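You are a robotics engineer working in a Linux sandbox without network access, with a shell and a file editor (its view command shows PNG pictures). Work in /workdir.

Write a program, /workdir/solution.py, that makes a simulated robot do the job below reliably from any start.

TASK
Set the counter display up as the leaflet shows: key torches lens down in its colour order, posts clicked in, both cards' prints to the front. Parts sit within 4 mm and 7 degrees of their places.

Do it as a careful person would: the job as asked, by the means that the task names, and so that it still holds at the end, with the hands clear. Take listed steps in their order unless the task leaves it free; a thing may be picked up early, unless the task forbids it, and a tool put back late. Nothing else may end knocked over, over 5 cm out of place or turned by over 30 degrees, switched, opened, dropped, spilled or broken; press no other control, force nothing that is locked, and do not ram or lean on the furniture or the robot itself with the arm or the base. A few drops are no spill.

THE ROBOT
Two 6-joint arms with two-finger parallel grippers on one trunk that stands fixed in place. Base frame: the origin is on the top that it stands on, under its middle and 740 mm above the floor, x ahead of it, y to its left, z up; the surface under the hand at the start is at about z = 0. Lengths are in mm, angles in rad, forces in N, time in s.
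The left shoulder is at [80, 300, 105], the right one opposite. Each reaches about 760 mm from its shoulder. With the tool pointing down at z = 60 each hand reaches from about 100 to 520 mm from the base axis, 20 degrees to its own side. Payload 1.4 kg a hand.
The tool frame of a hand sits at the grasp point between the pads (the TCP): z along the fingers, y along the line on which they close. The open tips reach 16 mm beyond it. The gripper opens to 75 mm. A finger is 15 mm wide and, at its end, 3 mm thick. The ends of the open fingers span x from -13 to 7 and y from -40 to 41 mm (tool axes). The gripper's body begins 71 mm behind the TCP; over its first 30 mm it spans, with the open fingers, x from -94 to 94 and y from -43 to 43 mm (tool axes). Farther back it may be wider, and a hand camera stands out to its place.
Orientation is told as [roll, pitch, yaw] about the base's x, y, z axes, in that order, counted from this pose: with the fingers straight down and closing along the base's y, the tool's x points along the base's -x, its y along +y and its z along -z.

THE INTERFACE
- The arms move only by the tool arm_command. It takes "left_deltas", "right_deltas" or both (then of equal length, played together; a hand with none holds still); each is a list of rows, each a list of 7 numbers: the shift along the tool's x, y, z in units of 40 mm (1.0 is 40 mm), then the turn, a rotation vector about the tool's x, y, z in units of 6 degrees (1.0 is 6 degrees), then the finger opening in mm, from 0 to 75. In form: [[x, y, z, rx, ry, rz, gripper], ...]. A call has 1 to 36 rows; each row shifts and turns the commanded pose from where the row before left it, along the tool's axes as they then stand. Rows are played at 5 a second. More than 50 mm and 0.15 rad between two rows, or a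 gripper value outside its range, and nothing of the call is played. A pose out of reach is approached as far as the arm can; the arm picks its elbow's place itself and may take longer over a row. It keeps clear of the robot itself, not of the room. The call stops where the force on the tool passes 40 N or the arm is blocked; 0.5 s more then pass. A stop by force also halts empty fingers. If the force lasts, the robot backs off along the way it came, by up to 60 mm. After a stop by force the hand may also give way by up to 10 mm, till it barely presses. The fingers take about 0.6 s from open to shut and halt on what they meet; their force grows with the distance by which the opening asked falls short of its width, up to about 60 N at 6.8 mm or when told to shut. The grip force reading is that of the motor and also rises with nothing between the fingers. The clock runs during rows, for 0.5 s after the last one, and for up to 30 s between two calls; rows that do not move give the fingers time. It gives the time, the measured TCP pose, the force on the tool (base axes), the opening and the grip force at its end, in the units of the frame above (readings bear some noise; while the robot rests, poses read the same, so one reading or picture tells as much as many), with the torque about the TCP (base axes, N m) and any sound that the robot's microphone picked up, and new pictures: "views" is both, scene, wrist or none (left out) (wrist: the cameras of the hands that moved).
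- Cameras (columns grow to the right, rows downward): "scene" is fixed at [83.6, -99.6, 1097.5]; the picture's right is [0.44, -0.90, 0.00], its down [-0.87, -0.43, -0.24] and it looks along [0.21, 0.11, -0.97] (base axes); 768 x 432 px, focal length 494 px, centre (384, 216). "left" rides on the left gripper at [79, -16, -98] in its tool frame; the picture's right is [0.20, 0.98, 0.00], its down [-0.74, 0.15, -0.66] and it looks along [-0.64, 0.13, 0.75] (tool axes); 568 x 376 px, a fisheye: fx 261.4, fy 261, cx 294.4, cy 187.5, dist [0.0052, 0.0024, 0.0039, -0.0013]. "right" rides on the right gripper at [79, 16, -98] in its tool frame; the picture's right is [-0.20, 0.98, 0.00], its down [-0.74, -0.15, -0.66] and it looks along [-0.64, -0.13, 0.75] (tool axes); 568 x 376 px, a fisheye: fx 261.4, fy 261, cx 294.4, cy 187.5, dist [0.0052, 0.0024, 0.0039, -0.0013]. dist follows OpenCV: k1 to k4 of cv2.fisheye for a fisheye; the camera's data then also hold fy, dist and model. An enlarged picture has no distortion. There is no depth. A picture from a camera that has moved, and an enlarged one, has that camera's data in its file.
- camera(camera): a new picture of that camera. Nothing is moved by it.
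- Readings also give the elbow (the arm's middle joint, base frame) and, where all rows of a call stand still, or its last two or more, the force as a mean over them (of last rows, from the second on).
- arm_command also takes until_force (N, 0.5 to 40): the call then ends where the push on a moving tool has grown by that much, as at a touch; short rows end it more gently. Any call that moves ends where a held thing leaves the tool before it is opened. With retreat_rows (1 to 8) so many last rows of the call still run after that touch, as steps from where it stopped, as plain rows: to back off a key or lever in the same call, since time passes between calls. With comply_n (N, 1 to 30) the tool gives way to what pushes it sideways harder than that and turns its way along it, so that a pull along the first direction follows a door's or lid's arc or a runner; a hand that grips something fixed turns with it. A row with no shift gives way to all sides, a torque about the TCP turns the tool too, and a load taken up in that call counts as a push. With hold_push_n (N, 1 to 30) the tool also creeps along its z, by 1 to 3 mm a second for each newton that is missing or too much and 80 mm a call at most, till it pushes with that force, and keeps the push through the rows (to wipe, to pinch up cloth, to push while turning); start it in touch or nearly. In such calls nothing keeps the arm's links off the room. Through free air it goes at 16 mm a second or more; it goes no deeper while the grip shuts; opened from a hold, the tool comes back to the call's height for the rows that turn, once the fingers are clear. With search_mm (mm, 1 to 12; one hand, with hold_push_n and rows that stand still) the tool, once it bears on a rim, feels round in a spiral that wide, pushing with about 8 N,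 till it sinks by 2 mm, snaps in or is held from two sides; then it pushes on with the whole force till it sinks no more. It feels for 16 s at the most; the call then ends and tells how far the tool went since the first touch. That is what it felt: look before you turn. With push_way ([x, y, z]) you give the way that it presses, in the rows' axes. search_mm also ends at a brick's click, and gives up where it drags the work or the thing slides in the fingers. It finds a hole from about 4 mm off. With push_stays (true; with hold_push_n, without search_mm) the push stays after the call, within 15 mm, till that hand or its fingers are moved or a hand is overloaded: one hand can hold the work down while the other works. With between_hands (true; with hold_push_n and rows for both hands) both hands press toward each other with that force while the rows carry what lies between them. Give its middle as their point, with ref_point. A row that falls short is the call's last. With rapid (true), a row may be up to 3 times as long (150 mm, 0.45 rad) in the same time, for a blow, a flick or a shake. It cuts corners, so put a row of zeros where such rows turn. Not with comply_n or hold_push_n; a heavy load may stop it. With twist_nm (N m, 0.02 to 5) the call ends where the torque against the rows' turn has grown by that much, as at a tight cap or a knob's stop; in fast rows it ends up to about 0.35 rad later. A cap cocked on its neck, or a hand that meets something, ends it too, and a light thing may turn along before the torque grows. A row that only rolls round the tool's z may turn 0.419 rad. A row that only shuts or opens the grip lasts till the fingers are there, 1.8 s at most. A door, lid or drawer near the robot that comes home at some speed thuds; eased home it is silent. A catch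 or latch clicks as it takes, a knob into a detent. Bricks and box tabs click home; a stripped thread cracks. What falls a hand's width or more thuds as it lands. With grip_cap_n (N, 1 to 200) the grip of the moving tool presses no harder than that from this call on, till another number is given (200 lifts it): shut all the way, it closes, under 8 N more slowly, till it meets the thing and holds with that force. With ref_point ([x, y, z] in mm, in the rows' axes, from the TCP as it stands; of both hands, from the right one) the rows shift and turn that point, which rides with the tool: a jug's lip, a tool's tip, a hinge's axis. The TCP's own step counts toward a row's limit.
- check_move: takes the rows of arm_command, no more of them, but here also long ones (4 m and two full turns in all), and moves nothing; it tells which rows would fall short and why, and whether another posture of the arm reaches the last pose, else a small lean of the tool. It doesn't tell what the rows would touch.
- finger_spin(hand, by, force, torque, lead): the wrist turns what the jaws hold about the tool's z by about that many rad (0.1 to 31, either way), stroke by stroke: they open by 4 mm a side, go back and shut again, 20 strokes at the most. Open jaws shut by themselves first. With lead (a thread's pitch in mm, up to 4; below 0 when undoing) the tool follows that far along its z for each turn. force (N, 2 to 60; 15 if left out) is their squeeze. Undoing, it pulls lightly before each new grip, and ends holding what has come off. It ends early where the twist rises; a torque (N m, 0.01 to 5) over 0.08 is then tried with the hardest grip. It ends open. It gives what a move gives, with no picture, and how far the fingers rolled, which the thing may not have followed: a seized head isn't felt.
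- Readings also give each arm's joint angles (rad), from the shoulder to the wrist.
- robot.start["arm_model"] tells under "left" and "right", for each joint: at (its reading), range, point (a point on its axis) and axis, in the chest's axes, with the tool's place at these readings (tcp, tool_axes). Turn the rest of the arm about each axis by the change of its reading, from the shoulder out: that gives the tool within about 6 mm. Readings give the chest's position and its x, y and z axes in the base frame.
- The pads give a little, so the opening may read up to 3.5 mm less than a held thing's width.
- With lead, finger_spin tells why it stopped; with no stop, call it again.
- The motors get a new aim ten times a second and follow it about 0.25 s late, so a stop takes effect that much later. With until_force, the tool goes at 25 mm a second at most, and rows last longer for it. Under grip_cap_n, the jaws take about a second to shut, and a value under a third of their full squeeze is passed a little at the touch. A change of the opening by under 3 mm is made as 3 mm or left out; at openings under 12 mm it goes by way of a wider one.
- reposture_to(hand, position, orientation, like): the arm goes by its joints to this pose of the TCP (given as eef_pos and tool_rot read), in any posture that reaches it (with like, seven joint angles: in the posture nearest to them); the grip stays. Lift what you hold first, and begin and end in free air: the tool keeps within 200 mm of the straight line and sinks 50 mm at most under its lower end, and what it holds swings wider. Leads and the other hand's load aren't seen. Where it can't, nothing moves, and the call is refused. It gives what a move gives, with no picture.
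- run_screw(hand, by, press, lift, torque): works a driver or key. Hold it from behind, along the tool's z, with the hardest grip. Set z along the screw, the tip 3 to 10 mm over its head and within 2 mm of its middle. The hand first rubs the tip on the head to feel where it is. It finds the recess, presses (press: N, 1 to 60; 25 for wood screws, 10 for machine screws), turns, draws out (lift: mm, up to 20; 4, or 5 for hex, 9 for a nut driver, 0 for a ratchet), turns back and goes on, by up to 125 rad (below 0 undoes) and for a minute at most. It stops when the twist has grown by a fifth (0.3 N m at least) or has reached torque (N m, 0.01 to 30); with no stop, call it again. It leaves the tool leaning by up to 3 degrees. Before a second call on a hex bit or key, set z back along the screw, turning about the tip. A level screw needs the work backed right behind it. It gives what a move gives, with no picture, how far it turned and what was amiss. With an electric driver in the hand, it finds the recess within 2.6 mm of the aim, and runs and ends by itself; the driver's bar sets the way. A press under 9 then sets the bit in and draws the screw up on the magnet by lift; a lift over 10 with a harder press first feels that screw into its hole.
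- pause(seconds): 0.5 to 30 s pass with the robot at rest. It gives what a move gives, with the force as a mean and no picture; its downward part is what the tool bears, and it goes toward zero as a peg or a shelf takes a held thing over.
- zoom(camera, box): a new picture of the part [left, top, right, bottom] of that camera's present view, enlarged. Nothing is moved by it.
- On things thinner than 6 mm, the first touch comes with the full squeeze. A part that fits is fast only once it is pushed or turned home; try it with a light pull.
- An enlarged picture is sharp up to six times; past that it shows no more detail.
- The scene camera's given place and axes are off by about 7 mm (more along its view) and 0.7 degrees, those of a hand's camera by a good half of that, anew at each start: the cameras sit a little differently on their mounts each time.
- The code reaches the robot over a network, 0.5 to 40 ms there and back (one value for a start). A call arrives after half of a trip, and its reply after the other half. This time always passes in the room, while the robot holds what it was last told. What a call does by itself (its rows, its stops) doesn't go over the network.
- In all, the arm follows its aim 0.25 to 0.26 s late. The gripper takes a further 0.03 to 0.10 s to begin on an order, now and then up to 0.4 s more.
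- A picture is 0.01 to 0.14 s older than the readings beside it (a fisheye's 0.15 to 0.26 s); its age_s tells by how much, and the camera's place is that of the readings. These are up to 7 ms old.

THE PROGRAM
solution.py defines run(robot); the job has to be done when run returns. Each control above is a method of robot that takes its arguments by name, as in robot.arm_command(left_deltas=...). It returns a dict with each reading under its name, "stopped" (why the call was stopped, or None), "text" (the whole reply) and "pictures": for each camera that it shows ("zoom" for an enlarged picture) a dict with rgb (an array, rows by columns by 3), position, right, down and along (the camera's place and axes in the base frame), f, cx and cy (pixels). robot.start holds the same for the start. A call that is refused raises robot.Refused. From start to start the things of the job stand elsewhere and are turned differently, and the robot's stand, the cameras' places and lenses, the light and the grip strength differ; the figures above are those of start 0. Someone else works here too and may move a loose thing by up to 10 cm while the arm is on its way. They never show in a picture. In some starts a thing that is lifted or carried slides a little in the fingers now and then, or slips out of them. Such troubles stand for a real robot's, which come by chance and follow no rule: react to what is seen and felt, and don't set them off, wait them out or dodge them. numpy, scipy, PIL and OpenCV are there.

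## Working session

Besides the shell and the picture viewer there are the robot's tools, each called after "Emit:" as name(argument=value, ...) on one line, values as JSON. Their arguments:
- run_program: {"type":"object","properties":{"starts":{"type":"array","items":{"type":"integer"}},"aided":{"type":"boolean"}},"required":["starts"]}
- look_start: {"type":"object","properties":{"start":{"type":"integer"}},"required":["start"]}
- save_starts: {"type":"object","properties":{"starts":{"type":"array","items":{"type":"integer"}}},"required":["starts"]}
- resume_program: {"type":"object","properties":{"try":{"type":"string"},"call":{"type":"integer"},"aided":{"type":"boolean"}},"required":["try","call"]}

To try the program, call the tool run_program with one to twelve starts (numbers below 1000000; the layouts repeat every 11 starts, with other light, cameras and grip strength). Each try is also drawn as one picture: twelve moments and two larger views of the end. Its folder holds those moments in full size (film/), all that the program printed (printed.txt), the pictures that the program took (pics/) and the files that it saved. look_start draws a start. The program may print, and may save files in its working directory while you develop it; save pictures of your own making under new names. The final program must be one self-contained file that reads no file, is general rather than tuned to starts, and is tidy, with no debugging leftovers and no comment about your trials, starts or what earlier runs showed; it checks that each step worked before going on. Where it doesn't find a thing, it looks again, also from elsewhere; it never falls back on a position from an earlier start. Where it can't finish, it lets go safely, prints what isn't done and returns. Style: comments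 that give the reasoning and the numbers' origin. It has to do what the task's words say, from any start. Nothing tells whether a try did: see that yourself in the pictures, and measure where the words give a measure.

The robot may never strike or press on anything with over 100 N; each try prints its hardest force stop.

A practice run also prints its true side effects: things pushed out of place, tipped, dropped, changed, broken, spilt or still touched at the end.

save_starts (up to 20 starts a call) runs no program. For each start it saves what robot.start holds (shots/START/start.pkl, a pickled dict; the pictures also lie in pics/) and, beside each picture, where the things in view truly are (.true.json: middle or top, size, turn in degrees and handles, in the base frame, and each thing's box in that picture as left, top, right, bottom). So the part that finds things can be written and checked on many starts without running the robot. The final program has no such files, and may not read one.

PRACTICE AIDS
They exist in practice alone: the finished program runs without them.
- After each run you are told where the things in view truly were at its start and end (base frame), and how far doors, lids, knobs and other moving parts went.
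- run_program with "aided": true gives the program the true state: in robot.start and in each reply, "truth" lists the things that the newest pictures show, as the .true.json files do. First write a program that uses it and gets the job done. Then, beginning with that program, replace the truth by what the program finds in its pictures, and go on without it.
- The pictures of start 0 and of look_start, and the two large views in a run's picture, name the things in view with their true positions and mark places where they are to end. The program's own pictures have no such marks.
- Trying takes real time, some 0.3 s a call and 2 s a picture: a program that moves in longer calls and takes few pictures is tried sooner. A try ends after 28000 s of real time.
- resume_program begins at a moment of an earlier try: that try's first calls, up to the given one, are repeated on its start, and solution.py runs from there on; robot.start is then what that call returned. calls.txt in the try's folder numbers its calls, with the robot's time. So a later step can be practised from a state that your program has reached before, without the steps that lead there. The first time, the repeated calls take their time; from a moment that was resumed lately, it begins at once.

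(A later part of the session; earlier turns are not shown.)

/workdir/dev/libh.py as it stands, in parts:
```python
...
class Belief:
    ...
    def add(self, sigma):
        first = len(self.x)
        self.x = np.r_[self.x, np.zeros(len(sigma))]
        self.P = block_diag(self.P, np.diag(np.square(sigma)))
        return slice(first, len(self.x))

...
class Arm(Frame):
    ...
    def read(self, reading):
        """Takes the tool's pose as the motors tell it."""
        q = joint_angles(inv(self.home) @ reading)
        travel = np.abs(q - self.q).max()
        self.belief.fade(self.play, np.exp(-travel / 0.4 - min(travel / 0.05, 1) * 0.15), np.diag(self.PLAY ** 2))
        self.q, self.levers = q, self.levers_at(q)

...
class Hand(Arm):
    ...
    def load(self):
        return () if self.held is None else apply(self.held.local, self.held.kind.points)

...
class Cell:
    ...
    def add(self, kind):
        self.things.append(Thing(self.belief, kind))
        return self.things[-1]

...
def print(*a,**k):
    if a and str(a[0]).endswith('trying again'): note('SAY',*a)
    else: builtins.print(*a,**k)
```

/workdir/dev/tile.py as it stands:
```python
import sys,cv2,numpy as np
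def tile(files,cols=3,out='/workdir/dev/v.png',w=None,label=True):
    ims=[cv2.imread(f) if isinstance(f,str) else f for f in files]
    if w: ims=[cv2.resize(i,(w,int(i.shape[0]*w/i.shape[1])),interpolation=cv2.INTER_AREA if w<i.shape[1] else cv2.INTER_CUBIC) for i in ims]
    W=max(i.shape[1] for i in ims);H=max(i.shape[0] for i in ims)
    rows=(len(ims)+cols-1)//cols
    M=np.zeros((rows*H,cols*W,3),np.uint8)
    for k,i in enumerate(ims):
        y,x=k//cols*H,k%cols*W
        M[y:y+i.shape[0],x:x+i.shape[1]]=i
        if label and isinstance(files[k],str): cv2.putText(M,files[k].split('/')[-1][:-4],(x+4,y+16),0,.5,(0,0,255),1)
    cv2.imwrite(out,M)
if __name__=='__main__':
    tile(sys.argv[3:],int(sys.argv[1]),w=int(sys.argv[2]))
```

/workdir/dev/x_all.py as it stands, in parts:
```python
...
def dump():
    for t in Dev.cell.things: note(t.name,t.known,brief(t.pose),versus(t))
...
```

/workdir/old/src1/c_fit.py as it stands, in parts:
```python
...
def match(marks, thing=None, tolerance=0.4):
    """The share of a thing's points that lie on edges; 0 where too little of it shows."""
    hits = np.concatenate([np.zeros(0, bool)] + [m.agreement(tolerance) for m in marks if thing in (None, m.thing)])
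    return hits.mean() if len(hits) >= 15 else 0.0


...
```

```bash
cd /workdir && awk -F'[][ ]' '$2>=299 && $2<=380' runs/053_start214/log.txt | grep -v "glide\|DONE" | cut -c1-130 | python3 -c "
import sys,re
prev=None
for l in sys.stdin:
    m=re.match(r'\[(\d+) c(\d+) \d+s\]\s+fit (\w+) (.*) match ([\d.]+) surprise (\d+) n (\d+) moved (.*)',l)
    if m:
        key=(m[1],m[3],m[4])
        if key!=prev: print('\n%s %s %s:'%key,end='')
        print(' %s/%s/%s'%(m[5],m[6],m[8].split('/')[0]),end='');prev=key
    else: print('\n   ',re.sub(r'\[(\d+) c(\d+) \d+s\]',r'c\2',l.strip()),end='');prev=None
" | grep -v "^$" | head -190
```

```text
299 right base: 0.00/0/0.0 0.00/0/0.0 0.00/0/0.0
    c890   UNSEEN base
299 right post: 0.94/0/0.1
    c894 < lower True
    c894 > press_home right
    c897   >> arm_command stopped in row 17 (right hand): the arm was blocked; the commanded pose is now the measured one
    c898     press 2 F [2.1, 0.2, 1.2] moved [ 0.9 -0.6  1.6] open 13.3
    c898 > let_go right
300 left base: 0.00/0/0.0 0.00/0/0.0 0.00/0/0.0
    c903   UNSEEN base
300 left post: 0.00/0/0.0 0.00/0/0.0 0.00/0/0.0
    c903   UNSEEN post
301 right base: 0.00/0/0.0 0.00/0/0.0 0.00/0/0.0
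    c904   UNSEEN base
301 right post: 0.90/3/2.8
    c904 STATE 904
    c904 > press_anew post
    c904 > grip right post
302 right base++++: 0.92/18/5.1 0.93/5/5.3
303 right base+: 0.93/1/1.0
303 right post: 0.92/0/0.1
    c912 > press_home right
    c914     press 16 F [0.4, 1.2, 15.8] moved [-1.4 -0.4 -2.5] open 13.3
    c915   >> arm_command None ['heard: snap']
    c915     press 24 F [-0.6, -0.5, 21.9] moved [-3.9 -1.9 -6.4] open 13.3
    c916     press 2 F [-2.1, 0.5, -0.1] moved [ 0.4 -2.1 -1.1] open 13.3
    c916 > let_go right
    c919 > draw_rack_near
    c919 > put_all_down
    c919 PLAN header card right take cost 0.4 at (531 -538 6 | 0 -0 -61) (-6 0 62 | 180 30 180)
    c919 > take right header card
    c919 > grip right header card
304 right rack++: 0.87/10/2.8 0.87/2/3.3
305 right rack+: 0.80/2/1.3 0.83/0/0.9
305 right header card: 0.94/0/0.1
306 right header card: 0.88/2/1.2
    c931 STATE 931
    c931 PLAN header card right set in cost 0.0 at (530 -538 35 | 1 0 -61)
    c931 > set_in right
307 right base++++: 0.86/2/2.4 0.87/1/2.4
308 right header card: 0.92/1/0.6
    c935 > second_eye right
    c936 > lower right
309 left base++: 0.88/4/2.5
309 left header card: 0.88/1/1.3
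310 right base++: 0.89/0/0.6
310 right header card: 0.91/1/0.3
311 left base++: 0.87/1/0.4
311 left header card: 0.91/1/0.8
312 right base++: 0.86/0/0.3
312 right header card: 0.92/1/0.4
    c954 < lower True
    c954 > let_go right
313 left base++: 0.88/0/0.4
313 left header card: 0.98/0/0.4
314 right base++: 0.85/2/0.8 0.88/1/0.7
314 right header card: 0.98/0/0.1
    c959 STATE 959
    c959 PLAN cap right take cost 4.4 at (119 -87 -0 | 0 0 95) (0 6 18 | 180 30 90)
    c959 > take right cap
    c959 > grip right cap
315 right cap: 0.84/3/2.8 0.84/1/2.8
316 right cap: 0.91/0/0.6
317 right cap: 0.96/1/1.2
    c969 STATE 969
    c969 PLAN cap right set in cost 0.8 at (119 -89 28 | 0 0 95)
    c969 > set_in right
318 right cap: 0.97/0/0.4
    c972 > second_eye right
    c973 > lower right
319 left base+: 0.91/2/1.6
319 left cap: 0.85/0/0.4 0.80/0/0.4 0.81/0/0.6
320 right base+: 0.78/3/1.9 0.96/2/2.9
320 right cap: 0.95/0/0.2
321 left base+: 0.89/8/3.6 0.91/1/3.6
321 left cap: 0.87/1/0.8
322 right base+: 0.97/1/0.5
322 right cap: 0.94/1/0.4
    c985 < lower False
    c986 > second_eye right
    c987 > lower right
323 left base+: 0.97/3/2.7
323 left cap: 0.71/4/1.7 0.68/1/2.3 0.69/0/2.4
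324 right base+: 0.96/6/2.9
324 right cap: 0.96/10/1.0
325 left base+: 0.98/1/0.5
325 left cap: 0.66/3/1.0 0.65/1/1.5 0.65/0/1.6
326 right base+: 0.97/1/0.9
326 right cap: 0.95/3/0.5
    c998 < lower True
    c998 > let_go right
327 left base+: 0.98/1/0.5
327 left cap: 0.73/0/0.3 0.73/1/0.4 0.73/0/0.7
328 right base+: 0.96/0/0.7
328 right cap: 0.96/2/0.3
    c1003 STATE 1003
    c1003 PLAN cap right take cost 3.5 at (274 -471 0 | 0 0 81) (6 0 18 | 180 30 0)
    c1003 > take right cap
    c1003 > grip right cap
329 right cap: 0.92/2/2.5
330 right cap: 0.87/0/0.6
331 right cap: 0.90/1/1.2
    c1014 STATE 1014
    c1014 PLAN cap right set in cost 0.0 at (272 -468 27 | 0 -0 81)
    c1014 > set_in right
332 right cap: 0.95/0/0.4
    c1018 > second_eye right
    c1019 > lower right
333 left base+: 0.61/3/3.1 0.82/2/3.9
333 left cap: 0.87/3/3.4 0.83/1/3.4
334 right base+: 0.44/0/0.2 0.86/5/10.2
334 right cap: 0.96/0/0.5
335 left base+: 0.95/1/2.2
335 left cap: 0.72/1/0.8 0.73/0/0.8 0.72/0/0.9
336 right base+: 0.65/1/0.7 0.79/4/6.9 0.80/1/7.6
336 right cap: 0.93/0/0.4
337 left base+: 0.83/2/3.1 0.84/1/0.5
337 left cap: 0.77/3/2.3 0.73/1/2.4 0.74/0/2.7
338 right base+: 0.57/0/0.6 0.75/5/6.9 0.72/1/9.8
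338 right cap: 0.92/0/0.4
339 left base+: 0.89/5/4.7
339 left cap: 0.70/1/1.4 0.66/0/1.5 0.67/0/1.6
340 right base+: 0.53/1/1.0 0.61/2/4.8 0.68/0/3.7
340 right cap: 0.93/0/0.3
    c1041 < lower TROUBLE the pictures disagree on where the cap is
    c1042 < set_in TROUBLE the pictures disagree on where the cap is
    c1042 SAY the pictures disagree on where the cap is; trying again
    c1042 PLAN cap right set in cost 6.0 at (422 -146 172 | 0 -0 167)
    c1042 > set_in right
341 right cap: 0.95/0/0.3
    c1046 > second_eye right
    c1047 > lower right
342 left base+: 0.53/5/10.5 0.70/1/3.0 0.70/1/5.5
342 left cap: 0.36/5/6.7 0.76/6/8.5 0.69/1/8.8
343 right base+: 0.55/13/7.8 0.61/1/2.3 0.65/0/3.7
343 right cap: 0.97/4/1.6
344 left base+: 0.71/1/0.3 0.78/0/0.4 0.43/0/2.3
344 left cap: 0.69/6/2.1 0.66/0/2.0 0.57/0/2.2
345 right base+: 0.51/1/0.6 0.60/1/2.6 0.56/1/3.1
345 right cap: 0.95/1/1.0
346 left base+: 0.44/5/5.2 0.58/4/6.8 0.51/1/8.7
    c1062   UNSEEN base
346 left cap: 0.81/0/0.9 0.83/0/0.9
347 right base+: 0.63/3/1.9 0.66/0/1.1 0.92/8/25.6
347 right cap: 0.96/1/0.7
348 left base+: 0.69/1/3.5 0.94/1/3.6
348 left cap: 0.60/1/1.8 0.90/1/2.6
349 right base+: 0.75/0/0.3 0.90/2/4.2
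349 right cap: 0.95/0/0.4
    c1076 < lower True
    c1076 > let_go right
350 left base+: 0.94/2/1.1
350 left cap: 0.60/2/0.8 0.98/5/1.0
351 right base+: 0.55/3/4.2 0.71/4/9.0 0.73/1/10.4
351 right cap: 0.66/2/2.5 0.76/2/2.5 0.92/3/2.6
    c1081 STATE 1081
    c1081 PLAN cap right take cost 1.9 at (420 -142 156 | 0 0 1) (-6 0 18 | 180 30 180)
    c1081 > take right cap
    c1081 > grip right cap
352 right base+++++++: 0.94/31/9.0 0.95/19/8.8
353 right base++: 0.90/2/1.2
353 right cap: 0.89/0/0.1
354 right cap: 0.95/1/0.8
    c1090 STATE 1090
    c1090 PLAN cap right set in cost 0.3 at (418 -142 181 | 0 0 1)
    c1090 > set_in right
355 right cap: 0.93/0/0.3
    c1094 > second_eye right
    c1095 > lower right
356 left base+: 0.85/2/3.5 0.86/1/3.9
356 left cap: 0.86/1/1.4 0.84/0/1.6
357 right base+: 0.65/0/0.8 0.82/4/6.3
357 right cap: 0.95/0/0.3
358 left base+: 0.88/5/5.4 0.92/1/3.4
358 left cap: 0.85/7/2.7 0.86/1/2.6
359 right base+: 0.62/1/1.0 0.84/3/6.8
359 right cap: 0.94/0/0.3
360 left base+: 0.75/3/3.9 0.83/1/1.4
360 left cap: 0.86/0/1.2 0.83/0/1.2
361 right base+: 0.44/2/1.5 0.69/6/3.7 0.62/3/19.6
361 right cap: 0.96/0/0.2
362 left base+: 0.43/8/7.0 0.79/1/3.9 0.78/0/4.3
362 left cap: 0.84/24/3.6 0.76/2/4.0 0.75/0/4.0
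363 right base+: 0.64/1/1.7 0.76/2/5.5 0.69/3/17.0
363 right cap: 0.93/0/0.3
    c1116 < lower TROUBLE the pictures disagree on where the cap is
    c1117 < set_in TROUBLE the pictures disagree on where the cap is
    c1117 SAY the pictures disagree on where the cap is; trying again
    c1117 PLAN cap right set in cost 7.1 at (423 -154 172 | -0 0 -18)
    c1117 > set_in right
```

```bash
cd /workdir && cat tmp/sv.py; python3 tmp/sv.py 053_start214 320 333 334 336 338 347
```

```text
import sys,pickle,cv2,numpy as np
sys.path.insert(0,'/workdir/dev')
from tile import tile
run=sys.argv[1];ims=[]
for k in sys.argv[2:]:
    d=pickle.load(open('/workdir/runs/%s/snap/%03d.pkl'%(run,int(k)),'rb'))
    im=cv2.imdecode(d['png'],1)[:,:,::-1].copy();cv2.putText(im,k+d['cam'],(5,40),0,1.2,(0,0,255),2);ims.append(im)
tile(ims,3,w=520)
```

View /workdir/dev/v.png

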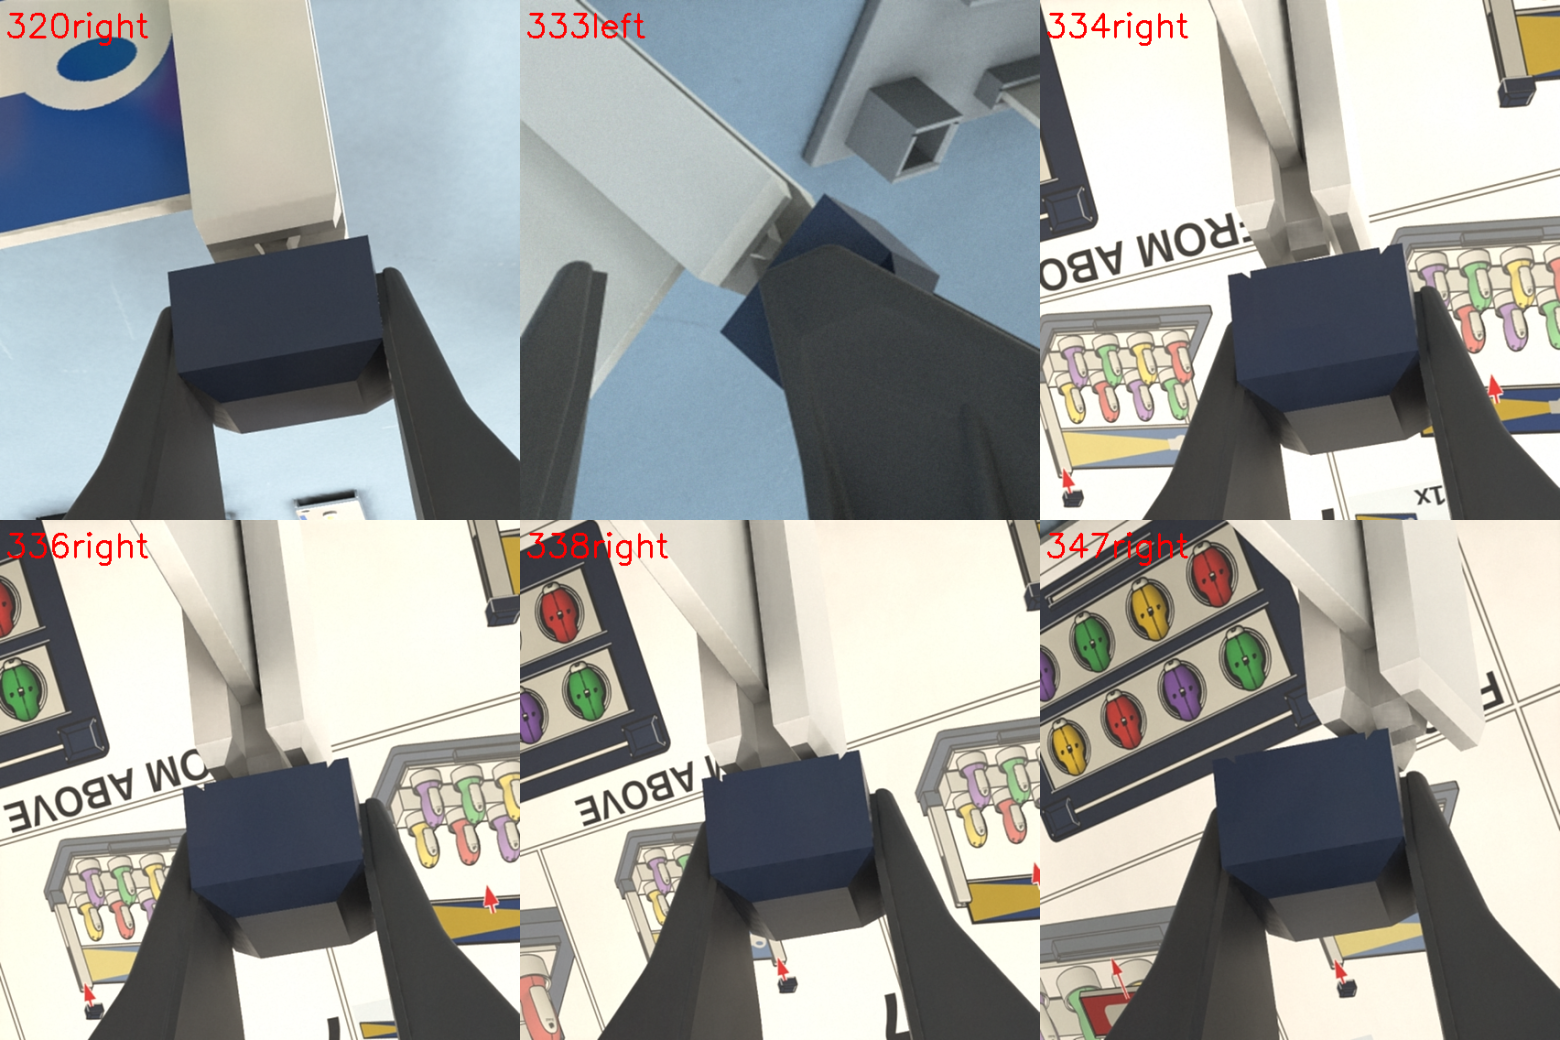

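```bash
cd /workdir && grep -n "GOOD_MATCH =\|BEYOND_CHANCE =" -B2 src/*.py; cat > tmp/acc.py <<'E'
import glob,re,collections,numpy as np,pickle
rows=[]
for f in sorted(glob.glob('/workdir/runs/04[0178]_start*/log.txt')+glob.glob('/workdir/runs/05[13]_start*/log.txt')):
    L=open(f).read().split('\n');run=f.split('/')[-2];groups=[];prev=None
    for l in L:
        m=re.match(r'\[(\d+) c(\d+) \d+s\]\s+fit (\w+) (.*) match ([\d.-]+) surprise ([\d-]+) n (\d+) moved (.*)/(.*)',l)
        if m:
            key=(int(m[1]),m[3],m[4]);v=(float(m[5]),int(m[6]),int(m[7]),float(m[8]),float(m[9]))
            if key!=prev or len(groups[-1]['fits'])==3: groups.append(dict(run=run,key=key,fits=[],seen=True))
            groups[-1]['fits'].append(v);prev=key
        else:
            if 'UNSEEN' in l and groups: groups[-1]['seen']=False
            prev=None
    rows+=[g for g in groups if not g['key'][2].startswith('finger')]
for g in rows:
    w=[f[0]-0.004*f[1]-0.05*k for k,f in enumerate(g['fits'])];g['k']=int(np.argmax(w));g['best']=g['fits'][g['k']]
pickle.dump(rows,open('/workdir/tmp/acc.pkl','wb'))
print(len(rows),len({g['run'] for g in rows}))
ok=[g for g in rows if g['seen']]
mb=[.6,.7,.75,.8,.85,.9,1.01]
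for name,val,bins in(('surprise',lambda g:g['best'][1],[-9,5,10,15,20,25,41]),('moved',lambda g:g['best'][3],[0,3,6,10,20,40,400])):
    print(name,'x match',mb)
    for a,b in zip(bins,bins[1:]): print('%4d..%3d'%(a,b),*['%6d'%sum(a<=val(g)<b and c<=g['best'][0]<d for g in ok) for c,d in zip(mb,mb[1:])])
for k in range(3): print('slack',k,*['%6d'%sum(g['k']==k and c<=g['best'][0]<d for g in ok) for c,d in zip(mb,mb[1:])])
E
python3 tmp/acc.py
```

```text
src/e_fit.py-6-# The share of a thing's edges that has to be met in a picture. Where it truly is, 0.8 or more are as a rule;
src/e_fit.py-7-# where it is not, under 0.5, and under 0.3 of a smooth thing's.
src/e_fit.py:8:GOOD_MATCH = 0.6
--
src/f_find.py-25-# Among the many poses of a fallen thing, one may by chance get up to 1.05 for its edges and half its colours.
src/f_find.py-26-# So may a torch, which has only its outline, on some other thing of its colour.
src/f_find.py:27:BEYOND_CHANCE = 1.15
18603 66
surprise x match [0.6, 0.7, 0.75, 0.8, 0.85, 0.9, 1.01]
  -9..  5    174    216    445   1144   3010  12008
   5.. 10     15     18     26     56    156    516
  10.. 15      4      3      2      5     14     67
  15.. 20      0      0      0      3      4      6
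  20.. 25      0      0      0      1      1      0
  25.. 41      0      0      2      0      0      0
moved x match [0.6, 0.7, 0.75, 0.8, 0.85, 0.9, 1.01]
   0..  3    148    189    392   1061   2935  12016
   3..  6     20     20     33     79    158    416
   6.. 10     11     16     23     31     36     86
  10.. 20     10     11     20     25     36     58
  20.. 40      2      1      6     11     19     17
  40..400      2      0      1      2      1      4
slack 0    148    205    414   1101   2999  12304
slack 1     27     27     49     89    169    268
slack 2     18      5     12     19     17     25
```

```bash
cd /workdir && python3 - <<'E'
import pickle,collections
rows=pickle.load(open('tmp/acc.pkl','rb'))
print('accepted with moved>=10 and match<0.8, or surprise>=10 and match<0.85; then the next five looks by that camera at things not in hand')
for i,g in enumerate(rows):
    b=g['best']
    if g['seen'] and ((b[3]>=10 and b[0]<0.8) or (b[1]>=10 and b[0]<0.85)):
        nxt=[h for h in rows[i+1:i+40] if h['run']==g['run'] and h['key'][1]==g['key'][1]][:5]
        print(g['run'][:3]+g['run'][9:],*g['key'],'k',g['k'],'%.2f s%d n%d %.0f/%.0f'%b,'|',' '.join('%s:%.2f/%.0f'%(h['key'][2][:4],h['best'][0],h['best'][3]) if h['seen'] else h['key'][2][:4]+':X' for h in nxt))
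E
```

```text
accepted with moved>=10 and match<0.8, or surprise>=10 and match<0.85; then the next five looks by that camera at things not in hand
04124 60 right leaflet k 0 0.76 s2 n291 10/2 | base:0.88/2 base:0.93/1 base:0.87/1 low :0.88/1 low :0.89/0
04124 111 right post k 0 0.70 s9 n314 13/5 | post:0.69/2 post:0.72/1 post:0.88/3 post:0.69/1 post:X
04125 99 left post k 1 0.76 s9 n278 11/1 | base:0.86/0 post:0.76/0 base:X post:X base:0.88/3
04126 355 right rack k 2 0.64 s2 n267 18/1 | base:0.82/5 base:0.84/1 yell:0.81/2 base:0.82/1 purp:0.98/0
04126 427 right price card k 2 0.76 s6 n238 24/19 | 
04130 41 right base k 0 0.79 s5 n299 15/1 | yell:0.97/1 gree:0.96/0 base:0.81/1 yell:0.98/1 gree:0.97/0
04130 64 left leaflet k 0 0.77 s3 n289 14/2 | base:0.92/3 low :0.81/0 base:0.91/0 low :0.82/0 base:0.92/0
04130 126 right post k 1 0.65 s8 n347 15/3 | post:X post:X base:0.87/4 yell:0.98/1 base:0.79/2
04130 199 right rack+++ k 0 0.79 s10 n929 5/1 | gree:0.96/2 yell:0.92/1 red :0.98/1 red :0.97/1 post:0.67/2
04130 237 right base++ k 1 0.80 s11 n1186 13/6 | yell:0.98/3 base:0.84/1 purp:0.98/1 base:0.83/1 yell:0.98/1
04130 293 right post k 2 0.73 s13 n284 24/3 | base:0.63/24 base:0.63/1 post:X base:0.71/4 base:X
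04130 294 right base++++ k 2 0.63 s6 n1121 24/2 | base:0.63/1 post:X base:0.71/4 base:X base:0.71/1
04130 296 left base++++ k 1 0.72 s6 n1822 11/1 | post:0.76/16 base:0.69/13 post:0.89/14 base:0.70/13 post:0.81/16
04130 297 left post k 2 0.76 s4 n325 16/2 | base:0.69/13 post:0.89/14 base:0.70/13 post:0.81/16 base:0.74/15
04130 301 left base++++ k 1 0.69 s8 n1743 13/1 | post:0.89/14 base:0.70/13 post:0.81/16 base:0.74/15 post:X
04130 306 left base++++ k 1 0.70 s7 n1603 13/1 | post:0.81/16 base:0.74/15 post:X post:0.69/8 post:0.80/1
04130 308 right post k 2 0.83 s18 n259 28/2 | base:0.71/18 post:X base:0.69/8 post:X rack:0.76/15
04130 309 left base++++ k 1 0.74 s10 n1601 15/2 | post:X post:0.69/8 post:0.80/1 post:0.81/2 post:0.72/0
04130 311 right base++++ k 1 0.71 s10 n1659 18/2 | post:X base:0.69/8 post:X rack:0.76/15 post:0.87/10
04130 313 right base++++ k 0 0.69 s10 n1422 8/1 | post:X rack:0.76/15 post:0.87/10 post:0.94/9 post:0.93/1
04130 334 right rack++ k 2 0.76 s6 n1049 15/0 | post:0.87/10 post:0.94/9 post:0.93/1 post:0.97/3 post:0.98/1
04131 72 left leaflet k 0 0.79 s2 n320 12/1 | base:0.91/3 base:0.90/2 base:0.90/1 base:0.89/2 low :0.93/3
0472002 25 right rack++++ k 0 0.71 s2 n1521 10/2 | yell:0.97/8 gree:0.95/1 purp:0.98/1 yell:0.98/2 gree:0.94/0
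0472003 69 left leaflet k 0 0.79 s3 n284 14/1 | leaf:0.88/11 base:X base:0.84/4 low :X base:X
0472003 151 left header card k 2 0.79 s8 n323 31/7 | base:0.76/18 head:X base:0.85/3 rack:0.84/2 base:0.86/1
0472003 153 left base+++++ k 0 0.76 s9 n1422 18/2 | head:X base:0.85/3 rack:0.84/2 base:0.86/1 yell:0.91/2
0472004 275 left post k 0 0.13 s3 n295 13/5 | post:0.21/6 base:0.90/4 gree:0.87/1 base:0.85/2 purp:0.89/2
0472004 277 left post k 0 0.21 s15 n270 6/12 | base:0.90/4 gree:0.87/1 base:0.85/2 purp:0.89/2 base:0.87/2
0472004 279 right post k 1 0.66 s6 n327 17/4 | post:X gree:0.92/2 yell:0.84/1 gree:0.96/1 yell:0.90/0
0472004 416 left post k 0 0.31 s3 n310 18/4 | post:0.21/8 post:0.37/26 post:X post:0.60/42 base:0.89/7
0472004 418 left post k 0 0.37 s8 n276 26/4 | post:X post:0.60/42 base:0.89/7 gree:0.99/1
0472004 420 left post k 2 0.60 s7 n286 42/10 | base:0.89/7 gree:0.99/1
0472005 106 right leaflet k 0 0.79 s2 n323 12/0 | leaf:0.85/8 base:0.91/2 base:0.92/1 base:0.90/1 low :0.90/4
0472008 58 right leaflet k 0 0.68 s3 n291 13/2 | base:0.89/1 base:0.86/1 base:0.90/1 low :0.85/2 low :0.87/1
0472009 64 left leaflet k 0 0.72 s4 n315 10/2 | base:0.92/2 low :0.88/1 base:0.95/0 low :0.89/0 base:0.92/0
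0472010 107 left leaflet k 0 0.76 s3 n302 12/2 | base:0.84/2 low :0.87/1 base:0.85/1 low :0.84/0 base:0.81/0
0472010 140 right rack++++ k 2 0.81 s10 n1290 7/1 | post:0.94/8 yell:0.98/9 gree:0.97/1 yell:0.98/1 gree:0.98/0
0472010 229 left post k 0 0.27 s5 n371 11/6 | post:0.24/1 post:0.07/4 post:X post:X post:X
0472010 847 right post k 0 0.46 s5 n256 18/4 | post:X yell:0.98/1 gree:0.98/0 purp:0.98/2 red :0.94/1
0472010 848 left post k 0 0.44 s6 n335 12/10 | post:0.41/21 post:X post:X base:0.85/0 rack:0.77/0
0472010 849 left post k 0 0.41 s7 n318 21/8 | post:X post:X base:0.85/0 rack:0.77/0 base:0.84/2
0472010 930 left post k 0 0.34 s4 n368 23/8 | post:0.42/19 post:0.04/2 post:X post:X post:X
0472010 931 left post k 0 0.42 s5 n296 19/3 | post:0.04/2 post:X post:X post:X base:0.85/1
0472011 174 left rack+ k 2 0.65 s10 n453 14/1 | pric:0.73/6 pric:0.89/11 pric:0.89/2 pric:0.80/1 pric:0.91/0
0472011 198 left base k 0 0.61 s11 n340 5/1 | pric:0.67/1 base:0.85/3 pric:0.65/3 base:0.84/2 pric:0.68/4
048183 21 right rack++++ k 0 0.74 s4 n1100 16/3 | tall:0.91/6 rack:0.92/2 purp:0.97/12 gree:0.98/1 red :0.98/3
048183 71 left base k 0 0.78 s4 n355 16/2 | gree:0.96/2 red :0.92/1 purp:0.96/1 gree:0.87/1 rack:0.84/2
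048184 40 right base k 0 0.69 s6 n277 11/1 | yell:0.98/2 purp:0.93/1 yell:0.98/1 gree:0.98/2 red :0.97/0
048184 63 left leaflet k 0 0.76 s4 n314 11/2 | leaf:0.68/10 base:0.95/2 low :0.87/1 base:0.91/0 low :0.88/0
048186 66 left leaflet k 0 0.76 s3 n306 12/2 | base:0.96/8 low :0.82/1 base:0.96/1 low :0.93/1 base:0.96/0
048188 22 left base k 0 0.67 s4 n331 42/5 | yell:0.93/4 gree:0.98/3 purp:0.98/2 yell:0.95/2 purp:0.96/2
048188 57 left leaflet k 0 0.77 s2 n281 12/2 | base:0.94/5 low :0.88/1 base:0.92/0 low :0.88/1 base:0.93/0
048188 171 right yellow torch k 0 0.81 s12 n230 2/2 | yell:0.82/0 yell:0.91/1 base:0.79/1 yell:0.93/1 base:0.92/1
048192 26 left base k 0 0.79 s1 n284 22/3 | red :0.97/2 purp:0.96/0 base:0.77/4 purp:0.95/1 gree:0.97/0
048192 52 right leaflet k 0 0.79 s2 n309 10/1 | base:0.86/1 base:0.87/1 base:0.94/3 cap:0.84/1 cap:0.78/2
051194 58 right leaflet k 0 0.56 s2 n303 10/2 | leaf:0.69/7 base:0.89/2 base:0.92/1 base:0.94/2 low :0.87/3
051194 88 right base+ k 2 0.63 s11 n644 29/10 | base:X base:X base:X base:0.75/30 base:X
051194 97 right base k 2 0.75 s6 n361 30/11 | base:X base:X tall:X tall:X tall:0.87/12
051200 71 left leaflet k 0 0.74 s3 n294 11/2 | base:0.93/2 low :0.87/1 base:0.92/0 low :0.86/1 base:0.90/0
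051200 90 right tall step k 1 0.76 s14 n338 12/0 | base:0.92/1 tall:0.90/1 base:0.91/1 tall:0.90/0 base:0.85/1
051201 22 right rack++++ k 0 0.76 s2 n1371 22/3 | base:0.82/6 yell:0.97/1 purp:0.98/0 purp:0.93/5 gree:0.97/1
051201 55 left leaflet k 0 0.76 s3 n307 10/1 | base:0.92/2 low :0.87/1 base:0.92/0 low :0.91/0 base:0.91/0
051201 242 left header card k 0 0.80 s15 n323 2/1 | base:0.96/1 head:0.88/1 base:0.93/2 head:0.90/2 base:0.97/2
053206 37 left tall step k 1 0.78 s26 n223 88/8 | low :X base:X purp:0.95/31 red :X gree:X
053206 436 left green torch k 1 0.80 s10 n247 12/12 | gree:0.82/2 gree:0.95/10 gree:0.98/0 gree:0.96/0 gree:0.97/1
053210 71 right leaflet k 0 0.72 s3 n315 12/2 | base:0.88/0 base:0.88/2 base:0.87/1 low :0.86/1 low :0.89/1
053211 244 right base k 0 0.84 s11 n43 4/1 | post:0.97/1 base:0.87/2 post:0.95/1 base:0.89/2 post:0.98/0
053212 56 right leaflet k 0 0.78 s3 n288 12/2 | base:0.89/3 base:0.90/2 base:0.88/1 low :0.93/2 low :0.91/0
053214 362 left cap k 0 0.84 s24 n297 4/1 | base:0.90/3 cap:0.91/4 base:0.92/0 cap:0.65/1 base:0.86/3
053214 375 right base++++++ k 2 0.73 s8 n1057 16/14 | cap:0.97/0 cap:0.95/0 cap:0.93/1 base:0.79/1 low :0.92/3
053214 416 right base+ k 2 0.77 s2 n172 16/8 | cap:0.74/4 base:0.83/0 cap:0.72/1 base:0.86/4 cap:0.65/0
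053214 422 right cap k 2 0.69 s5 n216 18/14 | base:0.87/0 cap:0.65/2 base:0.82/3 cap:0.63/1 base:0.80/1
053214 456 left cap k 0 0.64 s7 n239 12/1 | cap:0.68/2 cap:X cap:X base:0.79/24 cap:0.86/2
053214 460 left base++++++++++++++ k 2 0.79 s30 n1955 24/3 | cap:0.86/2 cap:X cap:0.89/8 cap:0.91/5 cap:0.79/1
053214 495 left base k 1 0.69 s6 n239 15/1 | pric:0.92/25 base:0.88/10 pric:0.93/8 base:0.82/1 pric:0.94/1
053217 198 right yellow torch k 0 0.84 s15 n259 3/2 | yell:0.88/1 base:0.93/1 yell:0.95/1 base:0.94/0 yell:0.94/1
```

```bash
cd /workdir && python3 - <<'E'
import pickle,collections
rows=pickle.load(open('tmp/acc.pkl','rb'))
rej=[g for g in rows if g['seen'] and g['best'][0]>=0.6 and g['best'][0]<0.6+0.05*g['k']+0.01*g['best'][1]]
print(len(rej),collections.Counter(g['run'] for g in rej).most_common())
print(collections.Counter(g['key'][2].strip('+') for g in rej))
for g in rej:
    if g['run'] not in('041_start30','053_start214','051_start194') and not g['run'].startswith('047'): print(g['run'][:3]+g['run'][9:],*g['key'],'k',g['k'],g['fits'])
print('--- runs of misses')
for need in(3,4):
  S={};out=[]
  for g in rows:
    if g['key'][1]=='scene': continue
    s=S.setdefault((g['run'],g['key'][1]),set());name=g['key'][2].strip('+')
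    if g['seen']:
        if len(g['fits'])==1: s.clear()
    elif g['best'][2]>50:
        s.add(name)
        if len(s)>=need: out.append((g['run'],g['key'][:2],sorted(s)));s.clear()
  print(need);[print('  ',o) for o in out]
E
```

```text
57 [('053_start214', 14), ('041_start30', 13), ('041_start24', 8), ('041_start31', 3), ('047_start2011', 3), ('041_start25', 2), ('041_start26', 2), ('047_start2004', 2), ('051_start194', 2), ('041_start32', 1), ('047_start2005', 1), ('047_start2010', 1), ('047_start2012', 1), ('048_start192', 1), ('051_start200', 1), ('051_start205', 1), ('053_start206', 1)]
Counter({'post': 23, 'base': 19, 'cap': 7, 'rack': 4, 'tall step': 2, 'leaflet': 1, 'price card': 1})
04124 118 left post k 1 [(0.41, 4, 265, 2.4, 0.1), (0.66, 2, 256, 4.3, 0.4), (0.64, 0, 256, 4.3, 0.4)]
04124 119 left post k 1 [(0.5, 1, 365, 0.7, 0.1), (0.62, 2, 369, 4.6, 4.6), (0.6, 0, 360, 1.7, 0.6)]
04124 124 right post k 1 [(0.51, 5, 322, 7.0, 1.1), (0.62, 2, 323, 7.4, 4.5), (0.61, 0, 324, 7.2, 4.7)]
04124 130 right post k 1 [(0.52, 0, 346, 0.4, 0.1), (0.63, 0, 346, 1.0, 0.5), (0.64, 1, 293, 8.8, 3.0)]
04124 132 right post k 1 [(0.52, 2, 345, 0.7, 0.1), (0.62, 0, 347, 1.2, 0.8), (0.63, 0, 349, 1.2, 0.8)]
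04124 162 right post k 1 [(0.5, 0, 301, 0.0, 0.0), (0.61, 0, 321, 0.4, 0.2), (0.6, 0, 298, 0.5, 0.3)]
04124 174 right post k 2 [(0.49, 0, 331, 0.1, 0.0), (0.57, 0, 332, 0.1, 0.0), (0.63, 1, 325, 1.0, 0.7)]
04124 180 right post k 2 [(0.47, 0, 332, 0.1, 0.0), (0.48, 0, 332, 0.2, 0.1), (0.61, 1, 332, 1.3, 0.9)]
04125 146 right post k 1 [(0.56, 0, 335, 0.0, 0.0), (0.62, 0, 334, 0.1, 0.2), (0.63, 1, 334, 0.3, 0.7)]
04125 148 right post k 1 [(0.53, 0, 338, 0.0, 0.0), (0.61, 0, 338, 0.0, 0.1), (0.63, 0, 335, 0.7, 0.7)]
04126 222 left rack k 2 [(0.48, 1, 275, 1.7, 0.1), (0.55, 0, 275, 1.9, 0.2), (0.64, 1, 275, 1.3, 0.9)]
04126 355 right rack k 2 [(0.41, 0, 336, 0.1, 0.1), (0.52, 2, 336, 4.2, 0.3), (0.64, 2, 267, 17.5, 0.6)]
04131 206 right post k 0 [(0.63, 4, 324, 3.9, 0.5), (0.59, 2, 326, 4.1, 0.5), (0.62, 1, 329, 5.6, 1.1)]
04131 211 right post k 2 [(0.54, 0, 343, 0.0, 0.0), (0.49, 0, 342, 0.1, 0.1), (0.65, 1, 342, 0.6, 0.7)]
04131 213 right post k 2 [(0.45, 0, 339, 0.1, 0.0), (0.45, 0, 333, 0.1, 0.1), (0.63, 1, 333, 0.6, 0.9)]
04132 110 right leaflet k 0 [(0.6, 1, 283, 6.1, 1.0)]
048192 290 left base k 2 [(0.5, 0, 32, 0.2, 0.1), (0.57, 0, 32, 0.3, 0.1), (0.67, 1, 32, 2.8, 0.8)]
051200 90 right tall step k 1 [(0.52, 4, 317, 1.7, 0.1), (0.76, 14, 338, 11.5, 0.3), (0.63, 3, 278, 15.0, 16.0)]
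051205 93 right base k 2 [(0.5, 5, 444, 4.3, 0.7), (0.54, 1, 436, 4.2, 1.0), (0.61, 0, 445, 3.4, 1.0)]
053206 37 left tall step k 1 [(0.42, 1, 174, 5.3, 2.7), (0.78, 26, 223, 88.1, 7.9), (0.49, 12, 226, 85.0, 9.9)]
--- runs of misses
3
   ('053_start206', (88, 'left'), ['base', 'green torch', 'red torch'])
   ('053_start206', (113, 'left'), ['base', 'low step', 'rack'])
   ('053_start206', (139, 'left'), ['base', 'low step', 'rack'])
   ('053_start206', (150, 'left'), ['base', 'low step', 'tall step'])
   ('053_start206', (197, 'left'), ['base', 'green torch', 'tall step'])
   ('053_start206', (280, 'left'), ['base', 'green torch', 'rack'])
   ('053_start206', (317, 'left'), ['base', 'green torch', 'tall step'])
   ('053_start206', (391, 'left'), ['green torch', 'rack', 'yellow torch'])
   ('053_start206', (488, 'left'), ['green torch', 'rack', 'yellow torch'])
   ('053_start206', (505, 'left'), ['cap', 'rack', 'yellow torch'])
4
   ('053_start206', (112, 'left'), ['base', 'green torch', 'rack', 'red torch'])
   ('053_start206', (150, 'left'), ['base', 'low step', 'rack', 'tall step'])
   ('053_start206', (280, 'left'), ['base', 'green torch', 'rack', 'tall step'])
   ('053_start206', (377, 'left'), ['base', 'green torch', 'rack', 'tall step'])
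   ('053_start206', (489, 'left'), ['cap', 'green torch', 'rack', 'yellow torch'])
```

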